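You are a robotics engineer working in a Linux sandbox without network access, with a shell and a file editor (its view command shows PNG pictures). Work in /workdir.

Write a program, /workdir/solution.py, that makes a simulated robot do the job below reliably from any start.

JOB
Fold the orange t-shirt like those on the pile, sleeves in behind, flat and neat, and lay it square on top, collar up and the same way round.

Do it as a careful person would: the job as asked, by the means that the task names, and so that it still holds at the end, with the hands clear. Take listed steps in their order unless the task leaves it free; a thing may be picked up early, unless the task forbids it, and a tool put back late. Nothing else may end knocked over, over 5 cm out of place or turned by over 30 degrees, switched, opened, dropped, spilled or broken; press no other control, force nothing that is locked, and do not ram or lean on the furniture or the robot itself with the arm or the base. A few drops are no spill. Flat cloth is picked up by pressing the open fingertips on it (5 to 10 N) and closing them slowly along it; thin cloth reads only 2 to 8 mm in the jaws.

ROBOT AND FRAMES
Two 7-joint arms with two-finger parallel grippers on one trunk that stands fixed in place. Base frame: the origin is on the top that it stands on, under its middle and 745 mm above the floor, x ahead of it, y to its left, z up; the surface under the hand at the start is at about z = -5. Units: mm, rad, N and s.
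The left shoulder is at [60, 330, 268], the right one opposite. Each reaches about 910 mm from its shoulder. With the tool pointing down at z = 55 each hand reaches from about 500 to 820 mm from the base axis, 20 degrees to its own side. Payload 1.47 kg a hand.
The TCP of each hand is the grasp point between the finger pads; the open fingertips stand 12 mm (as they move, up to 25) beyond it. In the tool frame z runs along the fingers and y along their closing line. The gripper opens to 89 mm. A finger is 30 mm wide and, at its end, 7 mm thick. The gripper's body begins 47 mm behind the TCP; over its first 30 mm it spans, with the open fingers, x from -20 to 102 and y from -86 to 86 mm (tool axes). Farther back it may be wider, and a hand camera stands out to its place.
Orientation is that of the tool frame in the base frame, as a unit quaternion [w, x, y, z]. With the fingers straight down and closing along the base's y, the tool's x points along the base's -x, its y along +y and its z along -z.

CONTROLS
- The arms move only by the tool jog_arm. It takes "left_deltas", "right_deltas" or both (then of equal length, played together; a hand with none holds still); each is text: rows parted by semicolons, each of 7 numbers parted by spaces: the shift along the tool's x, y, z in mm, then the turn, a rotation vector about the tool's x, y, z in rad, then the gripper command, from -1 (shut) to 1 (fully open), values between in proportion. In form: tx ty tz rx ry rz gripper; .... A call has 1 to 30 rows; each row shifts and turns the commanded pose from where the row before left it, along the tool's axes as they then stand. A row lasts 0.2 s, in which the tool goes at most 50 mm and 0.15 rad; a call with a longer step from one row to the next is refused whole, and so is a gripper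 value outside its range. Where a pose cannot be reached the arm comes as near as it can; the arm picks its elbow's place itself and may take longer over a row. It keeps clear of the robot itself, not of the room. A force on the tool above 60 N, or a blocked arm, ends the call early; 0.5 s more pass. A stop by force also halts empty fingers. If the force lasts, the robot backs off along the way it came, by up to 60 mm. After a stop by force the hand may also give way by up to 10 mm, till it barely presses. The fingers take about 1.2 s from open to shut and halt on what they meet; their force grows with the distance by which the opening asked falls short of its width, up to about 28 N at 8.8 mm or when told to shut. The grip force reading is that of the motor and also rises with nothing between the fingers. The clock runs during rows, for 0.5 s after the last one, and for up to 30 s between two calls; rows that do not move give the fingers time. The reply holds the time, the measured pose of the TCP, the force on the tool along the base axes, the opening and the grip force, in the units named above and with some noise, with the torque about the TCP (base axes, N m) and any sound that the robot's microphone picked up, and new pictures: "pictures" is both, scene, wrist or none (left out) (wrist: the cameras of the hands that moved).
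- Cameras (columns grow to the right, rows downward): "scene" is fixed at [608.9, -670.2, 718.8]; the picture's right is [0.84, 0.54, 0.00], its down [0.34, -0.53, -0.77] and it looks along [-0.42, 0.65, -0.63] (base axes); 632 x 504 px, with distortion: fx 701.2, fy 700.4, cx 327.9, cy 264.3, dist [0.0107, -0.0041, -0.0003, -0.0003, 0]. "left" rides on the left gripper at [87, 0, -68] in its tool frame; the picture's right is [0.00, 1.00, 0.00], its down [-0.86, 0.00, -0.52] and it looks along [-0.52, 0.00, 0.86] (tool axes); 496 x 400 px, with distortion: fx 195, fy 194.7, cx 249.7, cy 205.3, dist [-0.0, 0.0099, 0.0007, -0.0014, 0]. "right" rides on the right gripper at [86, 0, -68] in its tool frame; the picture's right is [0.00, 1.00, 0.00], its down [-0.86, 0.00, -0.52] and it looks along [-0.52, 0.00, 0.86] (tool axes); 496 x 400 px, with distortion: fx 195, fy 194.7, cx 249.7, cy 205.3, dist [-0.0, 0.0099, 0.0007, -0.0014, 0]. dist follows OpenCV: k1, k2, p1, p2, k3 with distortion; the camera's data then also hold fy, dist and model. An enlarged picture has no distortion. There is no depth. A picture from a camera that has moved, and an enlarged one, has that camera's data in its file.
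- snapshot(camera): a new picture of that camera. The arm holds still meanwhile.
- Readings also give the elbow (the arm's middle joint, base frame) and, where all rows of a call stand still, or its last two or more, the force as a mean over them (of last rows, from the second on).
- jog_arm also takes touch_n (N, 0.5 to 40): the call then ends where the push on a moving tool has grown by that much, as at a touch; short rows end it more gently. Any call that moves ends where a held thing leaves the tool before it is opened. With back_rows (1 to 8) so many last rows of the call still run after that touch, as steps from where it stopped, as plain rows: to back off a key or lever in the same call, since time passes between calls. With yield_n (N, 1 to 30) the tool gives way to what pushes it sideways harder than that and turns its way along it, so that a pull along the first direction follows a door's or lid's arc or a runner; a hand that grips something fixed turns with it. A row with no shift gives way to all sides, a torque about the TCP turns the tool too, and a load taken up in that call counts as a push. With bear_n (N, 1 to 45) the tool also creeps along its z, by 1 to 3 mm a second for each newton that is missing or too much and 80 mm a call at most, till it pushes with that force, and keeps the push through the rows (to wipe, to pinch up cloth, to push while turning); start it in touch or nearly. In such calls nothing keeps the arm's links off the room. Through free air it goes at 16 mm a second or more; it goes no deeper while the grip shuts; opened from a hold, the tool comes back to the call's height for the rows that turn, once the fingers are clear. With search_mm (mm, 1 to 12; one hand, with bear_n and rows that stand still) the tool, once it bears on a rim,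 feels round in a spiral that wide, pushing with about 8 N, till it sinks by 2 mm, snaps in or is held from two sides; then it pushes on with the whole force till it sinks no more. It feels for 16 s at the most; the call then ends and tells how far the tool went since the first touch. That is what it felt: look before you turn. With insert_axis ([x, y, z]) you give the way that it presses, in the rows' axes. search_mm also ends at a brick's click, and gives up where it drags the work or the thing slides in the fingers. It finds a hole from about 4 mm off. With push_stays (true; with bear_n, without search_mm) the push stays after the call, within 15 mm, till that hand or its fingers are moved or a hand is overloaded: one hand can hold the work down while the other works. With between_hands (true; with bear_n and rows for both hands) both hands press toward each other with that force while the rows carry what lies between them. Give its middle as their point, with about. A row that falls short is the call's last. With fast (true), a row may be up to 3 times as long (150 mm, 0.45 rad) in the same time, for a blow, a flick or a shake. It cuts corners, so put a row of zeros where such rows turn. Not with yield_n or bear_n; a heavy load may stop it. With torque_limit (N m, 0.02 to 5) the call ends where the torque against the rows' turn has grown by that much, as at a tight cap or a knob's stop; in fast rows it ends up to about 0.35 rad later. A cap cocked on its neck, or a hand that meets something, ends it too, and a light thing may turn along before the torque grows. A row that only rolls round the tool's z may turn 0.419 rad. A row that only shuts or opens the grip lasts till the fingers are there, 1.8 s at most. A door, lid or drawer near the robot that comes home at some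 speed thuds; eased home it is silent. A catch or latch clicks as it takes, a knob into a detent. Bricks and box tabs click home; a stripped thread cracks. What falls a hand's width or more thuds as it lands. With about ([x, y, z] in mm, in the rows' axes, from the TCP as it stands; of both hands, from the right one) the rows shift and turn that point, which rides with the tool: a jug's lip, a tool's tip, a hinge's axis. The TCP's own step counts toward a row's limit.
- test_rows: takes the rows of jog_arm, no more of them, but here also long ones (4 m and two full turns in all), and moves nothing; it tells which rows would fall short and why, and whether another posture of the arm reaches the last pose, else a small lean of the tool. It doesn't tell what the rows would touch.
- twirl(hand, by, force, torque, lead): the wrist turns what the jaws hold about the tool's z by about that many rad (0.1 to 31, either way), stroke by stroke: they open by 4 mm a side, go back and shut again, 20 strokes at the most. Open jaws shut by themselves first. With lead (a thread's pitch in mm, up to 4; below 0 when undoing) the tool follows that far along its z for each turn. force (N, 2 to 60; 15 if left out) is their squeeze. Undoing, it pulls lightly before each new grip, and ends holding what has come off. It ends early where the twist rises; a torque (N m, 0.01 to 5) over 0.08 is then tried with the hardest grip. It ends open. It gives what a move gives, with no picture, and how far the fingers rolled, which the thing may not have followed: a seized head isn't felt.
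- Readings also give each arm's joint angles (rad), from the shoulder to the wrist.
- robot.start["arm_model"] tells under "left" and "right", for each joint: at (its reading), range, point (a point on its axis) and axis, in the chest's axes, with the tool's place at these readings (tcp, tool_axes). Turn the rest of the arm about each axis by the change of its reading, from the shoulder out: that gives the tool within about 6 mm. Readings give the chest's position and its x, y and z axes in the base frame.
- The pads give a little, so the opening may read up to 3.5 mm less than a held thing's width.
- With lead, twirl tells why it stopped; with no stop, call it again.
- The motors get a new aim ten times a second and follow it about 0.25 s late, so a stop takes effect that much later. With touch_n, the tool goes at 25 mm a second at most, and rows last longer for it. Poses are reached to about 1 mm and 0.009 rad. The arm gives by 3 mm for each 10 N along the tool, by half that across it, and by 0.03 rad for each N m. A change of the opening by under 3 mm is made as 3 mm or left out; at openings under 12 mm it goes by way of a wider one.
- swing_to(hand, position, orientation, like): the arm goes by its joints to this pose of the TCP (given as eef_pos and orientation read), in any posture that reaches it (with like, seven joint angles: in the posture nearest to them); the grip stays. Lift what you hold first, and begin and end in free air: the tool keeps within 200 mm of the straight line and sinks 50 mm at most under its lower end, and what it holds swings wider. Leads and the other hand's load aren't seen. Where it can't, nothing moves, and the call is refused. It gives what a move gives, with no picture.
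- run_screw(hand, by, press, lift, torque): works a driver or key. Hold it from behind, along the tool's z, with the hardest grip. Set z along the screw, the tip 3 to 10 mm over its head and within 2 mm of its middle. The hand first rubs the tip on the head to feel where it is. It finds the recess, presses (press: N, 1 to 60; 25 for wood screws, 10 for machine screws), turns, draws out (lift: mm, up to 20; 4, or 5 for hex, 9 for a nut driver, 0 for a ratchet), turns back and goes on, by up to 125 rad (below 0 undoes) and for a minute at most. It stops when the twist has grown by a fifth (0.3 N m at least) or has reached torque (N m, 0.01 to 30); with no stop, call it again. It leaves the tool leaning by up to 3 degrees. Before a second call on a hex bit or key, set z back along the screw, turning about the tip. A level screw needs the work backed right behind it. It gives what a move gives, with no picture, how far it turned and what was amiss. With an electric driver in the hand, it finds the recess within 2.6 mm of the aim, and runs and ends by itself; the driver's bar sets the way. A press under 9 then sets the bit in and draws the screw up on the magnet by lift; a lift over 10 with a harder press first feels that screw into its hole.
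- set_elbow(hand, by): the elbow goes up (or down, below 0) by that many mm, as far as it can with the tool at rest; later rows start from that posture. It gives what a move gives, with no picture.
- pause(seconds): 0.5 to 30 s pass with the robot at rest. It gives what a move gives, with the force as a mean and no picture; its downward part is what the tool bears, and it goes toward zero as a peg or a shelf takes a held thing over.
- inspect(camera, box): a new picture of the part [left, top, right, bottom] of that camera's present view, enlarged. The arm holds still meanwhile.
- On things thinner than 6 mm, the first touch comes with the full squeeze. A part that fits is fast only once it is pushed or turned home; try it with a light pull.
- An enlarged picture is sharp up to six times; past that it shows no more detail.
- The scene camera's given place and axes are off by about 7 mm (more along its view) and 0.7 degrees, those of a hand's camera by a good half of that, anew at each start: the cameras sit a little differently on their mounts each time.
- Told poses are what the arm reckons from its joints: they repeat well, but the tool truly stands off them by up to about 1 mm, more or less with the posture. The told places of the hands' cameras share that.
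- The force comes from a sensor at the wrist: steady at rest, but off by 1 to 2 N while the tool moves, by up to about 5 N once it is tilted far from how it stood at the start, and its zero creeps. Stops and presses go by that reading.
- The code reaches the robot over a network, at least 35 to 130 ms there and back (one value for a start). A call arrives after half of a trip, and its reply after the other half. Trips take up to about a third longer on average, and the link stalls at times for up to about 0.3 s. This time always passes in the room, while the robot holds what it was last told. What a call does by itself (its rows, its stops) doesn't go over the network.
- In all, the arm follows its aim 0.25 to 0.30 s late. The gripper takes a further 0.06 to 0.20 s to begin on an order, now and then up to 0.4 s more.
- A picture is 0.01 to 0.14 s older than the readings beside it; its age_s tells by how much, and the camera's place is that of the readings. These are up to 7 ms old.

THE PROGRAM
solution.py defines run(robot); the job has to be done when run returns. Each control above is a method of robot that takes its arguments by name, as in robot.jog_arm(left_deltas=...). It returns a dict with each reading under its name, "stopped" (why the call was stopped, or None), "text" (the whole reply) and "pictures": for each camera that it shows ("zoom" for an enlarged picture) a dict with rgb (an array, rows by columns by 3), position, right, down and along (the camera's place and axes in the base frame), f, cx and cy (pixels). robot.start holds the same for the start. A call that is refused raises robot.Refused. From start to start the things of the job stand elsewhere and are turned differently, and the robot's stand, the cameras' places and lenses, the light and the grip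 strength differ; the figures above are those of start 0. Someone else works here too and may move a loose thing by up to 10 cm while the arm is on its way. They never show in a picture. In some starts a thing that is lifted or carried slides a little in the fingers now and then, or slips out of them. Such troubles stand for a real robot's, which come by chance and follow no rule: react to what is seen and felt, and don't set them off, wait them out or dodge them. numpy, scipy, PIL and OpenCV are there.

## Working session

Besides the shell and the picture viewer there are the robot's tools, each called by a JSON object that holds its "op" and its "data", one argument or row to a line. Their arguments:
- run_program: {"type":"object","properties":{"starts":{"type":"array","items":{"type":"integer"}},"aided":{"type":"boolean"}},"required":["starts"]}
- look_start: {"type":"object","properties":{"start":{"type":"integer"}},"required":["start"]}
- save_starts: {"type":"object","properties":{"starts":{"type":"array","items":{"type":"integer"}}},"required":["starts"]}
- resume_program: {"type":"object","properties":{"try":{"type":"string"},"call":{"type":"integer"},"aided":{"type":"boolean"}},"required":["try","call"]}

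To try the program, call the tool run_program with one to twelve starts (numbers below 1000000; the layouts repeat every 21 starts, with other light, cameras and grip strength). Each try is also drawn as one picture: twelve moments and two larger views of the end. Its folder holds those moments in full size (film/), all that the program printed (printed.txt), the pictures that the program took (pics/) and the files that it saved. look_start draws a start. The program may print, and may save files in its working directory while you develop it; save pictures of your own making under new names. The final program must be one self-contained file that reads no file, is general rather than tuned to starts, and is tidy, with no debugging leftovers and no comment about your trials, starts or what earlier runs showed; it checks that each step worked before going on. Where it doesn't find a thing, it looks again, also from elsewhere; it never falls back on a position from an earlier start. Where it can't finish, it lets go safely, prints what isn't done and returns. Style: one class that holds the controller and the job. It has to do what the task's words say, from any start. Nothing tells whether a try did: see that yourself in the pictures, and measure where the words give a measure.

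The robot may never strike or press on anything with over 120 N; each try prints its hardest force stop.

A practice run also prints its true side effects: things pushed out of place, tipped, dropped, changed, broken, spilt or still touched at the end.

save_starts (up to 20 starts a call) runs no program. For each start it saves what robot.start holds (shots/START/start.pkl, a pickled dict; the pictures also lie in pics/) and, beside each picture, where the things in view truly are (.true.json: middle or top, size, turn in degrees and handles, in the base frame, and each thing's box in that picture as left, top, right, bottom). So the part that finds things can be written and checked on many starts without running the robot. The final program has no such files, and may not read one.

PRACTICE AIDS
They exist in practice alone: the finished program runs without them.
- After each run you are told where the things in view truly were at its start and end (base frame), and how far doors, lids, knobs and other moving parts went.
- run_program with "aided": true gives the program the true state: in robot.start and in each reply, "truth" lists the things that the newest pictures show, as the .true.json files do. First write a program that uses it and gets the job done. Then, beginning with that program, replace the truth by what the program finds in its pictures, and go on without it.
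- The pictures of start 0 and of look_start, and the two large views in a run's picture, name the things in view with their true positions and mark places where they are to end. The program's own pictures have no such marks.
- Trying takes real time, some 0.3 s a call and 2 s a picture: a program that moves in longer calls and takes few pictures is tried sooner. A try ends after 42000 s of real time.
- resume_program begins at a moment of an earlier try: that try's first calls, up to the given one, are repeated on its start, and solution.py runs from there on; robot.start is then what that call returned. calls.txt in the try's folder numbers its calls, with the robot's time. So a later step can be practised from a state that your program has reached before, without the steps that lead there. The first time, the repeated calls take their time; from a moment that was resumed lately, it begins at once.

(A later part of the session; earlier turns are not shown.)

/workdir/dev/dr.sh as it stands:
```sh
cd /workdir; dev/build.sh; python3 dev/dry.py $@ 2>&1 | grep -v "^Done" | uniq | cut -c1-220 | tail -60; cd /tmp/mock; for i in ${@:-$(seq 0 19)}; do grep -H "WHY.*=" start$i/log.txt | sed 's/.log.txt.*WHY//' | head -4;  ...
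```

View /workdir/dev/m.png

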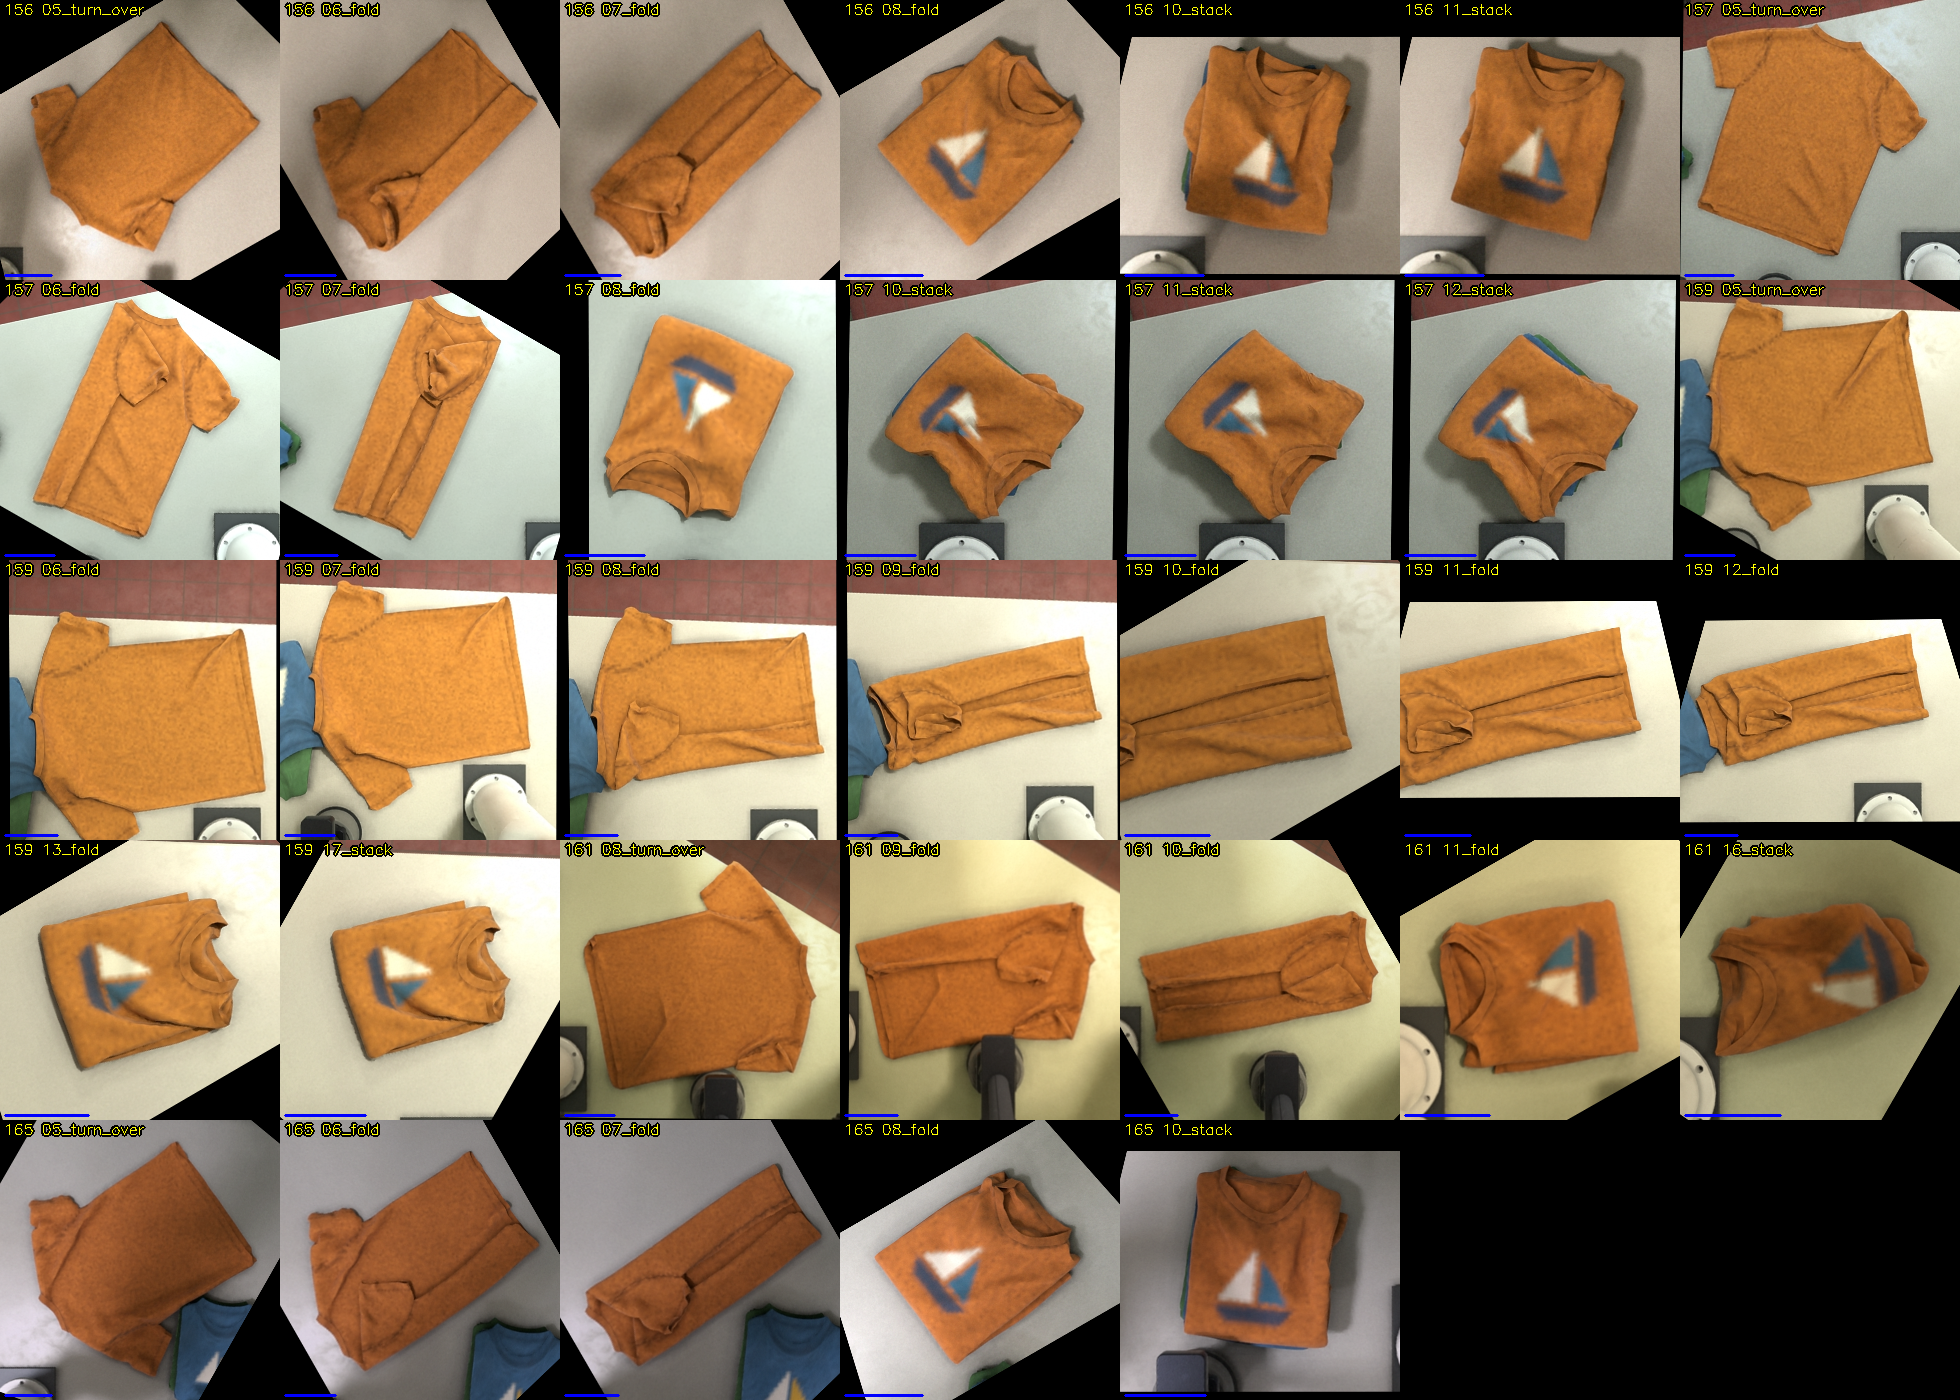

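```bash
cd /workdir && cat dev/exp040.py | head -70; for i in 031 032 033 034 035 036 037 038 039 040; do d=$(ls -d runs/${i}_*); echo == $d $(ls $d/*.pkl | sed 's/.*\///'); done; for s in 147 150 151 152 153 156 157 159 161 165; do echo $s $(grep "LOOK.*\(turn\|fold\|stack\)" runs/045_start$s/log.txt | sed 's/.*LOOK .._//; s/ z=/ /; s/own.*top=//' | awk '{printf "%s:%.0f ", substr($1,1,1), $3-$2}'); done
```

```text
RESUME = {4: "023_start4/09", 30: "024_start30/11", 21: "023_start21/09", 25: "024_start25/05", 9: "024_start9/05", 51: "024_start51/05"}
RUN = int(os.getcwd().split("/")[-1][:3]) if "runs" in os.getcwd() else int(os.environ.get("RUN", 0))
def scoop(edge, out, yaw, tilt, widest=62, deep=14):
    track = []
    for share in np.linspace(0, 1, 8):
        o = widest + (20 - widest) * share
        short = 55 - np.sqrt(55 ** 2 - (o / 2 - 8.6) ** 2)
        inward = -10 + (10 + deep) * share + o / 2 * np.cos(tilt) + short * np.sin(tilt)
        height = max((o / 2 + 6) * np.sin(tilt), 9 - o / 2 * np.sin(tilt)) - short * np.cos(tilt)
        track.append(way(edge - inward * out, height, yaw, -tilt * out, o))
    return track + [np.r_[track[-1][:6], 0]]
def tow(packet, goal, top, edge, front, back, tilt=.35, h=125, drag=25, stroke=False, shift=0, deep=22, widest=56):
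    out = toward(edge); yaw = edge + QUARTER; o = np.array([shift, 0])
    sc = np.array(scoop(o + front * out, out, yaw, tilt, widest, deep))
    arc = np.array([way(o + (front - deep - z * z / 190) * out, z + 8, yaw, -tilt * out) for z in h * np.array([.15, .4, .7, 1])])
    goal = np.r_[goal[:2], wrap(goal[2], packet[2])]
    un = sc[::-1]
    if stroke: un = np.array([sc[-1] + way(d * out, z, 0, opening=op) for d, z, op in ((0, 3, 0), (0, 3, 26), (50, 5, 26))])
    down = np.vstack([arc[-1] - way(70 * out, top, 0), arc[::-1], un, raised(un[-1], 90)]); down[:, 2] += top + 3
    down[:5, :2] -= drag * out
    return np.vstack([placed(packet, np.vstack([sc, arc])), placed(goal, down)])
class Exp(Dev):
    def resumed(s, n):
        packet, half = fit_box(s.shirt, {4: .9, 30: .9, 21: -.95}[n])
        edge, goal, top, kw = PLAN[RUN]
        goal = s.pile if goal is None else np.array(goal, float); top = top * s.pile_height
        pts = turned(to_frame(packet, s.shirt), -edge); mid = pts[np.abs(pts[:, 1]) < 15, 0]
        t0 = tow(packet, goal, top, edge, mid.max(), -mid.min(), **kw)
        room, tr = s.assign([t0]); (h, t), = tr.items(); t[:, 4:6] = t0[:, 4:6]; s.robot.log(f"{room} {h} {mid.max()} {mid.min()} {packet} {half}")
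        s.approach(tr, 100); s.move({h: [raised(t[0], 45), *t[:14]]})
        s.move({h: t[14:]}, step=30)
        for pat in (0, 1):
            if pat:
                rows = [way(p, z, edge + QUARTER + QUARTER, opening=op) for p, op in (((0, -20), 60), ((0, -50), 60), ((0, -80), 60)) for z in (50, 8, 50)]
                rows = placed(packet, rows); rows[:, 2] += top
                _, tr = s.assign([rows]); s.approach(tr, 100); s.move(tr, step=25)
            outline, _ = s.see_shirt(to_base(goal, box(s.pile_half + 20)), top + 14)
            packet, half = fit_box(outline, goal[2]); s.robot.log(f"RESULT {to_frame(goal, packet[:2]).round()} {np.degrees(packet[2] - goal[2]):.1f} {half.round()}")
            if RUN != 37: break
G = (400, -100, 0)
PLAN = {37: (-QUARTER, G, 0, {}), 38: (-QUARTER, G, 0, dict(tilt=.55)), 39: (-QUARTER, G, 0, dict(stroke=True)), 40: (-QUARTER, G, 0, dict(tilt=0, stroke=True))}
== runs/031_start4 10_resumed.pkl
== runs/032_start4 10_resumed.pkl
== runs/033_start4 10_resumed.pkl
== runs/034_start4 10_resumed.pkl
== runs/035_start4 10_resumed.pkl 11_resumed.pkl
== runs/036_start9 06_brush.pkl 07_brush.pkl 08_brush.pkl
== runs/037_start4 10_resumed.pkl 11_resumed.pkl
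== runs/038_start4 10_resumed.pkl
== runs/039_start4 10_resumed.pkl
== runs/040_start4 10_resumed.pkl 11_resumed.pkl
147 t:27 f:33 f:32 f:39 s:84
150 t:36 t:31 t:29 f:34 f:39 f:38 s:100 s:90
151 t:30 f:34 f:38 f:40 s:91 s:87 s:86
152 t:30 f:44 f:34 f:46 s:84 s:80
153 t:34 f:30 f:35 f:44 s:86
156 t:24 f:39 f:36 f:47 s:82 s:78
157 t:27 f:27 f:36 f:45 s:87 s:82 s:87
159 t:57 f:56 f:56 f:55 f:49 f:37 f:37 f:37 f:42 s:42 s:42 s:42 s:42 s:42 s:42 s:42 s:42 s:42 s:42 s:42 s:42
161 t:28 f:38 f:35 f:44 s:61 s:61 s:61
165 t:30 f:23 f:33 f:42 s:79
```

```bash
cd /workdir && p=""; for d in $(ls -d runs/02[7-9]_* runs/03[0-9]_* runs/040_*); do echo "== $d"; if [ -n "$p" ]; then diff <(sed -n '/^class Exp/,$p' $p/solution.py) <(sed -n '/^class Exp/,$p' $d/solution.py) | grep '^>' | cut -c1-210 | head -9; fi; p=$d; done 2>&1 | head -90
```

```text
== runs/027_start4
== runs/028_start9
== runs/029_start4
>         tilt, hs = .55, (55, 50)
>         out = unit(t[0, :2] - packet[:2]); sc = scoop(t[0, :2] + 6 * out, out, t[0, 3], tilt, 56, 22)
>         o2 = unit(t[m - 4, :2] - s.pile[:2])
>         un = np.array(scoop(t[m - 4, :2] + 24 * o2, o2, t[-1, 3], tilt, 56, 22))[::-1]; un[:, 2] += s.pile_height + 1
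>         t[m - 6:m - 4, 2] += np.array(hs) - (45, 35); t[1:m - 6, 2] = 25
>         t[:, 4:6] = -tilt * toward(t[:, 3] - QUARTER)
>         room, tr = s.assign([np.vstack([sc, t[1:m - 4], un, raised(un[-1], 130)])]); (h, t), = tr.items(); s.robot.log(f"{room} {norm(t[0,4:6])} {s.pile_height}")
>         s.approach(tr, 100); s.move({h: [raised(t[0], 45), *t[:9]]}, pictures="wrist")
>         s.move({h: t[9:-11]}, step=42, pictures="wrist"); s.move({h: t[-11:-9]}, step=30, pictures="wrist")
== runs/030_start9
== runs/031_start4
>         edge, goal, top = {31: (-QUARTER, s.pile, s.pile_height), 32: (np.pi, np.array([400, -150, 1.5]), 0), 33: (0, s.pile, s.pile_height)}[RUN]
>         pts = turned(to_frame(packet, s.shirt), -edge); mid = pts[np.abs(pts[:, 1]) < 15, 0]
>         t = carry(packet, goal, top, edge, mid.max(), -mid.min(), .35)
>         room, tr = s.assign([t]); (h, t), = tr.items(); s.robot.log(f"{room} {h} {norm(t[0,4:6])} {mid.max()} {mid.min()} {half}")
>         s.approach(tr, 100); s.move({h: [raised(t[0], 45), *t[:13]]}, pictures="both")
>         s.move({h: t[13:16]}, pictures="both"); s.move({h: t[16:18]}, step=25, pictures="wrist")
>         s.move({h: t[18:]})
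>         s.see_shirt(to_base(goal, box(s.pile_half + 20)), top + 14)
>         for hs in ((8, 5), (3, 3)):
== runs/032_start4
== runs/033_start4
== runs/034_start4
>         for edge, goal, top, h, kw in PLAN[RUN]:
>             goal = s.pile if goal is None else np.array(goal, float); top = top * s.pile_height
>             pts = turned(to_frame(packet, s.shirt), -edge); mid = pts[np.abs(pts[:, 1]) < 15, 0]
>             t = tow(packet, goal, top, edge, mid.max(), -mid.min(), .35, h, **kw)
>             room, tr = s.assign([t]); (h, t), = tr.items(); s.robot.log(f"{room} {h} {norm(t[0,4:6])} {mid.max()} {mid.min()} {packet} {half}")
>             s.approach(tr, 100); s.move({h: [raised(t[0], 45), *t[:18]]}, pictures="both")
>             s.move({h: t[18:24]}, pictures="both"); s.move({h: t[24:25]}, step=30, pictures="wrist")
>             s.move({h: t[25:]}, step=30)
>             outline, _ = s.see_shirt(to_base(goal, box(s.pile_half + 20)), top + 14)
== runs/035_start4
== runs/036_start9
== runs/037_start4
>         edge, goal, top, kw = PLAN[RUN]
>         goal = s.pile if goal is None else np.array(goal, float); top = top * s.pile_height
>         pts = turned(to_frame(packet, s.shirt), -edge); mid = pts[np.abs(pts[:, 1]) < 15, 0]
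>         t0 = tow(packet, goal, top, edge, mid.max(), -mid.min(), **kw)
>         room, tr = s.assign([t0]); (h, t), = tr.items(); t[:, 4:6] = t0[:, 4:6]; s.robot.log(f"{room} {h} {mid.max()} {mid.min()} {packet} {half}")
>         s.approach(tr, 100); s.move({h: [raised(t[0], 45), *t[:14]]})
>         s.move({h: t[14:]}, step=30)
>         for pat in (0, 1):
>             if pat:
== runs/038_start4
== runs/039_start4
== runs/040_start4
```

```bash
cd /workdir && ls && ls src dev && wc -l src/* && cat src/a_head.py
```

```text
dev
old
pics
runs
shots
solution.py
src
start0
dev:
__pycache__
balls.py
base.py
build.sh
coll.py
core.py
dr.sh
dry.py
ed.py
exp.py
exp024.py
exp040.py
fin.py
fitballs.py
lib.py
m.png
m2.png
mock.py
mont.py
nullfit.py
plan.py
pv.py
rows.py
show.py
slv.py
surv.py
two.py
view.py
why.py

src:
a_head.py
b_cloth.py
c_arm.py
d_see.py
e_job.py
z_dev.py
  300 src/a_head.py
  130 src/b_cloth.py
  299 src/c_arm.py
  129 src/d_see.py
  385 src/e_job.py
   75 src/z_dev.py
 1318 total
"""Fold the orange t-shirt and lay it on the pile of folded shirts.

The shirt is shaken out and laid face down, its sides and sleeves are folded
in, the collar half is folded over the hem half, and the folded shirt is raised
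by one side and drawn onto the pile. The hand cameras check every step.

Lengths are in mm and angles in rad. A frame is (x, y, heading) on the table.
A waypoint is (x, y, height over the table, yaw, tilt x, tilt y) of the shut
fingertips, the opening, and the third joint's angle for an arm that swings
there. A track is an array of waypoints, with time along its first axis, and
a job is one or two tracks side by side. Hand 0 is the left one.
"""
import itertools
from functools import partial

import cv2
import numpy as np
from scipy.optimize import least_squares
from scipy.sparse.csgraph import dijkstra
from scipy.spatial import cKDTree
from scipy.spatial.transform import Rotation

HANDS = (0, 1)
NAMES = ("left", "right")
SIDES = np.array([1.0, -1.0])
UP = np.array([0.0, 0.0, 1.0])
QUARTER = np.pi / 2
HOVER = 100.0
ROUNDS = 5

# From the fingertips to the TCP and to the wrist's level, and from the tool's axis to the wrist.
TIP, TOOL, WRIST = 25.0, 272.0, 76.0

# The hand camera's place (from the fingertips) and axes, in the tool's axes.
CAMERA = np.array([87.0, 0.0, -93.0])
CAMERA_AXES = np.array([[0, 1, 0], [-0.857, 0, -0.515], [-0.515, 0, 0.857]])

# Balls around the hand: centre from the fingertips, radius, and the share of the opening that it moves by.
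HAND_BALLS = np.array([
    [0, 2, -20, 17, 0.5], [0, -2, -20, 17, -0.5], [0, 31, -82, 19, 0.45], [0, -31, -82, 19, -0.45],
    [0, 22, -125, 34, 0], [0, -22, -125, 34, 0], [93, 0, -105, 21, 0], [52, 0, -130, 14, 0], [-36, 0, -110, 25, 0],
    [0, 0, -185, 45, 0], [0, 0, -235, 44, 0], [0, 0, -285, 44, 0]])

# Balls around the arm: a joint, the joint along whose axis it lies off that, how far, how far inward, and the radius.
ARM_BALLS = np.array([
    [5, 4, 0, 15, 45], [5, 4, 0, -35, 45], [5, 4, -85, -30, 46], [5, 4, -150, 0, 46], [5, 4, -220, -15, 52],
    [3, 4, 70, -80, 52], [3, 4, 0, -85, 50], [3, 4, 0, -10, 52], [1, 2, 250, 0, 50], [1, 2, 160, 10, 54],
    [1, 2, 90, 80, 54], [1, 2, 0, 85, 54]])
RADII = np.r_[HAND_BALLS[:, 3], ARM_BALLS[:, 4]]

# The trunk's foot, bracket and mast, as rods: two ends and a radius.
TRUNK = (((0, 0, 0), (0, 0, 40), 54), ((-80, 0, 90), (30, 0, 90), 32), ((15, 0, 0), (-130, 0, 800), 18))

# Half of the flat shirt's outline, from the middle of its hem: toward the collar, and to the side.
HALF_SHIRT = np.array([[0, 159], [260, 162], [256, 202], [341, 247], [399, 130], [424, 60], [438, 52],
                       [424, 22]], float)
SHIRT = np.vstack([HALF_SHIRT, HALF_SHIRT[::-1] * [1, -1]])
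HEM, SLEEVE, LENGTH = HALF_SHIRT[0], HALF_SHIRT[3], HALF_SHIRT[6, 0]
CORNERS = np.array([HEM, HEM * (1, -1)])


# -------------------------------------------------------------------- geometry

def norm(v):
    return np.sqrt(dot(v, v))


def unit(v):
    return v / np.maximum(norm(v), 1e-9)[..., None]


def dot(a, b):
    return np.einsum("...i,...i", a, b)


def heading(v):
    return np.arctan2(v[..., 1], v[..., 0])


def toward(angle):
    return np.stack([np.cos(angle), np.sin(angle)], -1)


def wrap(angle, about=0.0, period=2 * np.pi):
    return (angle - about + period / 2) % period - period / 2 + about


def turned(vectors, angle):
    vectors = np.asarray(vectors, float)
    return vectors[..., :1] * toward(angle) + vectors[..., 1:2] * toward(angle + QUARTER)


def to_base(frame, points):
    """Points given in a frame, in the base's axes."""
    return frame[..., :2] + turned(points, frame[..., 2])


def to_frame(frame, points):
    """Points given in the base's axes, in a frame."""
    return turned(points - frame[..., :2], -frame[..., 2])


def at_height(places, z):
    return np.concatenate([places, np.full(places.shape[:-1] + (1,), z)], -1)


def mesh(*axes):
    return np.stack(np.meshgrid(*axes, indexing="ij"), -1)


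def box(half):
    """The corners of a box about the origin."""
    return np.array([[1, 1], [-1, 1], [-1, -1], [1, -1]]) * np.asarray(half, float)


def outside_box(points, half):
    """How far points lie outside a box about the origin; below zero inside it."""
    over = np.abs(points) - half
    return norm(np.maximum(over, 0)) + np.minimum(over.max(-1), 0)


def to_rod(points, first, second):
    """How far points lie from the line between two ends."""
    points, rod = points - first, np.subtract(second, first)
    return norm(points - np.clip(dot(points, rod) / dot(rod, rod), 0, 1)[..., None] * rod)


def along_outline(corners, spacing):
    """Evenly spaced points on a closed outline."""
    loop = np.vstack([corners, corners[:1]]).astype(float)
    run_up = np.r_[0, np.cumsum(norm(np.diff(loop, axis=0)))]
    at = np.arange(0, run_up[-1], spacing)
    return np.stack([np.interp(at, run_up, column) for column in loop.T], -1)


def area(outline):
    return cv2.contourArea(outline.astype(np.float32))


def depth_in(outline, points):
    """How far points lie inside an outline; below zero outside it."""
    outline = outline.astype(np.float32)
    return np.array([cv2.pointPolygonTest(outline, point, True) for point in points.tolist()])


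def centroid(outline):
    moments = cv2.moments(outline.astype(np.float32))
    return np.array([moments["m10"], moments["m01"]]) / moments["m00"]


# -------------------------------------------------------------------- tracks

def way(place, height, yaw, tilt=(0, 0), opening=0.0, elbow=0.0):
    return np.array([place[0], place[1], height, yaw, tilt[0], tilt[1], opening, elbow], float)


def raised(waypoints, height):
    """The waypoints, lifted to at least a height."""
    return np.maximum(waypoints, np.where(np.arange(8) == 2, height, -np.inf))


def opened(waypoints, opening):
    return np.where(np.arange(8) == 6, opening, waypoints)


def placed(frame, track):
    """A track given in a frame, in the base's axes."""
    track = np.array(track)
    track[..., :2], track[..., 4:6] = to_base(frame, track[..., :2]), turned(track[..., 4:6], frame[2])
    track[..., 3] += frame[2]
    return track


def subdivide(track, parts):
    """The track with its legs cut into so many equal parts."""
    parts = np.broadcast_to(parts, len(track) - 1)
    return np.concatenate([*(np.linspace(*leg, endpoint=False) for leg in zip(track, track[1:], parts)), track[-1:]])


def rotations(vectors):
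    return Rotation.from_rotvec(vectors.reshape(-1, 3)).as_matrix().reshape(*vectors.shape, 3)


def tool_axes(track):
    """The tool's axes, as columns, at each waypoint: straight down at its yaw, then tilted."""
    return (rotations(at_height(turned(track[..., 4:6], -QUARTER), 0.0))
            @ rotations(at_height(np.pi * toward(track[..., 3] / 2), 0.0)))


def room_between(first, second):
    """The room between two arms, given as the centres of their balls."""
    squares = dot(first, first)[..., None] + dot(second, second)[..., None, :] - 2 * first @ second.swapaxes(-1, -2)
    return (np.sqrt(np.abs(squares)) - (RADII[:, None] + RADII)).min((-1, -2))


def cramp(room):
    """What it costs in a plan to have only so much room."""
    return np.maximum(25 - room, 0) ** 2 / 25 + 3 * np.maximum(-room, 0)


# -------------------------------------------------------------------- pictures

def camera_of(picture, mount=np.zeros(6)):
    """A picture's camera, as its place and its axes in rows, corrected for how it sits on its mount."""
    axes = np.array([picture["right"], picture["down"], picture["along"]])
    return picture["position"] + mount[3:] @ axes, Rotation.from_rotvec(mount[:3] / 500).as_matrix() @ axes


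def pixels_of(picture, rays):
    """The pixels at which rays, given in the camera's axes, show."""
    x, y = (rays[..., axis] / np.maximum(rays[..., 2], 1) for axis in (0, 1))
    k1, k2, p1, p2, k3 = picture.get("dist", np.zeros(5))
    r = np.minimum(x * x + y * y, 4)
    gain = 1 + r * (k1 + r * (k2 + r * k3))
    column = picture["f"] * (x * gain + 2 * p1 * x * y + p2 * (r + 2 * x * x)) + picture["cx"]
    row = picture.get("fy", picture["f"]) * (y * gain + p1 * (r + 2 * y * y) + 2 * p2 * x * y) + picture["cy"]
    return np.clip(np.stack([column, row], -1), -1e4, 1e4)


def rays_of(picture, pixels):
    """The rays, in the camera's axes, through pixels of a hand camera's whole picture."""
    lens = np.array([[picture["f"], 0, picture["cx"]], [0, picture["fy"], picture["cy"]], [0, 0, 1]])
    flat = cv2.undistortPoints(np.array(pixels, float)[:, None], lens, np.array(picture["dist"], float))
    return at_height(flat[:, 0], 1.0)


def land(camera, rays, z):
    """Where a camera's rays meet a level plane."""
    position, axes = camera
    rays = rays @ axes
    return position[:2] + rays[:, :2] * (z - position[2]) / np.minimum(rays[:, 2:], -0.05)


def in_view(pixels):
    """How far pixels lie inside that part of a hand camera's picture which the open hand leaves free."""
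    across, row = np.abs(pixels[..., 0] - 248), pixels[..., 1]
    return np.min([248 - across, row, 325 - row, np.maximum(238 - row, 72 - across)], axis=0)


def tints(picture, camera, points):
    """How warm and how green, on a log scale, a picture shows points of the base frame; nan where it doesn't."""
    light = np.log(cv2.GaussianBlur(picture["rgb"].astype(np.float32), (0, 0), 0.8) + 6)
    tint = light @ np.array([[1, -0.5], [0, 1], [-1, -0.5]], np.float32)
    pixels = pixels_of(picture, (points - camera[0]) @ camera[1].T).astype(np.float32)
    seen = cv2.remap(tint, pixels, None, cv2.INTER_LINEAR, borderValue=(np.nan, np.nan))
    if "dist" in picture:
        seen[in_view(pixels) < 0] = np.nan
    return seen


def edges_of(picture):
    """The rays through a picture's edges, and those one pixel farther along them, the bright side on the left."""
    down, right = np.gradient(cv2.GaussianBlur(picture["rgb"][..., 2].astype(np.float32), (0, 0), 1.2))
    strong = cv2.Canny((50 * right).astype(np.int16), (50 * down).astype(np.int16), 100, 150, L2gradient=True) > 0
    pixels = np.argwhere(strong)[:, ::-1]
    along = unit(np.c_[-down[strong], right[strong]])
    free = in_view(pixels) > 3
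    return rays_of(picture, pixels[free]), rays_of(picture, (pixels + along)[free])


def outline_of(places, mask):
    """The outline of the largest patch in a map, anticlockwise in steps of 2 mm; None if there is no large one."""
    mask = cv2.morphologyEx(mask.astype(np.uint8), cv2.MORPH_OPEN, np.ones((3, 3), np.uint8))
    mask = cv2.morphologyEx(mask, cv2.MORPH_CLOSE, np.ones((5, 5), np.uint8))
    patches = [places[patch[:, 0, 1], patch[:, 0, 0]]
               for patch in cv2.findContours(mask, cv2.RETR_EXTERNAL, cv2.CHAIN_APPROX_NONE)[0]]
    largest = max(patches, key=area, default=None)
    if largest is None or area(largest) < 10000:
        return None
    return along_outline(np.mean([np.roll(largest, shift, 0) for shift in range(-2, 3)], 0), 2)


def rectangle_around(points, normals, inner):
    """The heading and the four sides' offsets of the rectangle around the inner places that most edges lie on."""
    found = []
    for angle in np.arange(0, QUARTER, 0.01):
        votes, offsets = 0, []
        for normal in angle + QUARTER * np.arange(4):
            least = (inner @ toward(normal)).max()
            facing = points[np.abs(wrap(normals - normal)) < 0.12]
            counts = np.histogram(facing @ toward(normal), 200, (least, least + 1200))[0]
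            counts = np.convolve(counts, [1, 2, 2, 2, 1], "same") + 100 * (np.arange(200) == 5)
            votes += counts.max()
            offsets.append(least + 6 * counts.argmax() + 3)
        found.append((votes, angle, *offsets))
    return np.array(max(found)[1:])


def fit_box(outline, about):
    """The frame and half size of the box that an outline's sides lie on, its heading near a given one."""
    tangents = np.roll(outline, -8, 0) - np.roll(outline, 8, 0)
    angle = np.angle(np.sum(np.exp(4j * heading(tangents)))) / 4
    for spread in (0.25, 0.15):
        off = wrap(heading(tangents) - angle, 0, QUARTER)
        angle += off[np.abs(off) < spread].mean()
    angle = wrap(angle, about, QUARTER)
    low, high = np.percentile(turned(outline, -angle), [5, 95], axis=0)
    return np.r_[turned((low + high) / 2, angle), angle], (high - low) / 2
```

```bash
cd /workdir && cat src/b_cloth.py
```

```text
# -------------------------------------------------------------------- the shirt's outline

def corners_of(outline, least=0.8):
    """The indices of an outline's outward corners."""
    bend = wrap(heading(np.roll(outline, -15, 0) - outline) - heading(outline - np.roll(outline, 15, 0)))
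    sharpest = np.max([np.roll(bend, shift) for shift in range(-15, 16)], 0)
    return np.flatnonzero((bend == sharpest) & (bend > least))


def outermost(points, direction):
    return points[np.argmax(points @ np.asarray(direction, float))]


def find_hem(outline, about):
    """The frame of a hem that lies free, heading into the shirt about as given, and its two corners; else None."""
    found = []
    for first, second in itertools.permutations(corners_of(outline), 2):
        edge = np.roll(outline, -first, 0)[:(second - first) % len(outline) + 1]
        frame = np.r_[(edge[0] + edge[-1]) / 2, heading(edge[-1] - edge[0]) + QUARTER]
        sides = np.array([outline[first - 55] - edge[0], outline[(second + 55) % len(outline)] - edge[-1]])
        faults = np.r_[abs(norm(edge[-1] - edge[0]) - 2 * HEM[1] + 12) / 35, abs(len(edge) - HEM[1]) / 25,
                       np.abs(to_frame(frame, edge)[:, 0]).max() / 35, np.abs(wrap(heading(sides) - frame[2])) / 0.6]
        if faults.max() < 1 and abs(wrap(frame[2] - about)) < 0.6:
            found.append((faults.sum(), frame, edge[[0, -1]]))
    if not found:
        return None
    _, frame, ends = min(found, key=lambda option: option[0])
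    return frame, np.array([outermost(outline[norm(outline - end) < 25], turned((-1, side), frame[2]))
                            for end, side in zip(ends, (1, -1))])


def fit_points(points, outline, frame):
    """The frame near a given one that lays points on an outline."""
    near, scale = cKDTree(outline), np.array([1, 1, 0.005])
    return least_squares(lambda trial: np.r_[near.query(to_base(trial, points))[0], 0.5 * (trial - frame) / scale],
                         frame, loss="cauchy", f_scale=6, x_scale=scale, max_nfev=60).x


# -------------------------------------------------------------------- the hands' tracks

def pinch(place, yaw, opening):
    return [way(place, HOVER, yaw, opening=opening), way(place, 3, yaw, opening=opening), way(place, 9, yaw)]


def release(waypoint, onward, opening=26):
    """Opens the fingers a little, brushes the cloth out of them and leaves upward."""
    return [waypoint + way(share * np.asarray(onward), rise, 0, opening=opening)
            for share, rise in ((0, 0), (1, 6), (1, 40), (0, HOVER))]


def carry(first, second):
    """Joins two jobs so that the hands keep their distance while they turn from the one to the other."""
    ways = np.linspace(first[-1], second[0], 6)
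    spread = first[-1, :, :2] - first[-1, :, :2].mean(0)
    ways[..., :2] = ways[..., :2].mean(1, keepdims=True) + turned(spread, ways[..., 3] - ways[0, :, 3])
    return np.concatenate([first, ways[1:-1], second])


def trail(place, inward, lane):
    """Lifts the shirt by one spot, turns it and trails it out along a lane, so that its far end comes first."""
    yaw = inward + wrap(lane[2] - inward - 1.7) - lane[2]
    lay = [way((along, 0), height, yaw) for along, height in ((140, 530), (40, 420), (260, 130), (400, 55), (450, 14))]
    return np.vstack([*pinch(place, inward, 28), way(place, 200, inward),
                      placed(lane, lay + release(lay[-1], (20, 0), 32))])[:, None]


def hang_by_ends(ends, site):
    """Lifts the shirt by both ends, the left one first, and lays it down with its hem at a site's origin."""
    yaw, half = heading(ends[0] - ends[1]), 0.48 * norm(ends[0] - ends[1])
    lift = [pinch(end, yaw, 28) + [way(end + 0.04 * (ends.mean(0) - end), 250, yaw)] for end in ends]
    lay = [[way((along, across), height, wrap(QUARTER, yaw - site[2]))
            for along, height in ((10, 400), (-20, 350), (220, 50), (310, 14))] for across in (half, -half)]
    lay = [track + release(track[-1], (0, 0), 40) for track in lay]
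    return carry(np.stack(lift, 1), placed(site, np.stack(lay, 1)))


def lay_by_hem(site, half=145.0):
    """Shakes the shirt that hangs from its hem, lays it down collar first and draws it on to unroll the collar."""
    lay = [[way((LENGTH + 65, across), 530, QUARTER), way((LENGTH + 50, across), 425, QUARTER),
            way((150, across), 75, QUARTER), way((10, across), 14, QUARTER, (0.5, 0))] for across in (half, -half)]
    return placed(site, np.stack([track + release(track[-1], (-15, 0)) for track in lay], 1))


def hang_by_hem(hem, corners, site, flip):
    """Peels the shirt off the table by its hem and lays it down at a site, if asked on its other face."""
    spots, yaw = corners + turned([(2, -14), (2, 14)], hem[2]), hem[2] + QUARTER
    lift = [pinch(spot, yaw, 30) + [way(spot + 150 * toward(hem[2]), 465, yaw)] for spot in spots]
    lay = lay_by_hem(site, norm(spots[0] - spots[1]) / 2 - 1)
    lay[..., 3] = yaw + wrap(site[2] - hem[2] + flip * np.pi)
    return carry(np.stack(lift, 1), lay[:, ::-1] if flip else lay)


def fold_over(place, end, yaw, opening, height, tilt):
    """Takes the cloth's edge at a place and carries it over in an arch."""
    onward, span = unit(end - place), norm(end - place)
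    arch = [way(place + (end - place) * (1 - np.cos(np.pi * share)) / 2,
                8 + (height - 8) * share + 0.36 * span * np.sin(np.pi * share), yaw, -tilt * share * onward)
            for share in np.arange(1, 7) / 6]
    return np.array(pinch(place, yaw, opening) + arch + release(arch[-1], 22 * onward, 24))


def fold_side(outline, crease):
    """Folds a side in by its hem corner and its sleeve, in the shirt's frame."""
    side = np.sign(crease)
    spots = [outermost(outline, (-1, side)) + (14, -2 * side), outermost(outline, (0.3, side)) + (-4, -5 * side)]
    return np.stack([fold_over(spot, spot * (1, -1) + (0, 2 * crease + 5 * side), 0, 30, 14, 0.55) for spot in spots], 1)


def fold_down(outline):
    """Folds the collar half over the hem half by the shoulders, in the shirt's frame."""
    chest, tracks = outline[np.abs(outline[:, 0] - 360) < 20, 1], []
    for across, splay in ((chest.max() - 17, -0.18), (chest.min() + 17, 0.18)):
        spot = np.array([outline[np.abs(outline[:, 1] - across) < 3, 0].max() - 12, across])
        tracks.append(fold_over(spot, np.array([20, across]), QUARTER, 50, 22, 0.4) + way((0, 0), 0, 0, (0, splay)))
    return np.stack(tracks, 1)


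def scoop(side, half):
    """Slips one finger under a side of the folded shirt as the other comes down on it, in that shirt's frame."""
    track = [way((10, side * (half - inward)), height, 0, (0, -0.42 * side), opening)
             for inward, height, opening in ((17, HOVER, 56), (17, 10.6, 56), (25, 9.3, 38), (33, 6.5, 20), (33, 6.5, 0))]
    return subdivide(np.array(track), (1, 4, 4, 1))


def hoist(side, half):
    """Raises the scooped side so far that only the other side still rests."""
    return np.array([way((10, side * (half - 24 - rise ** 2 / 190)), rise + 8, 0, (0, -0.42 * side))
                     for rise in (20, 50, 90, 125)])
```

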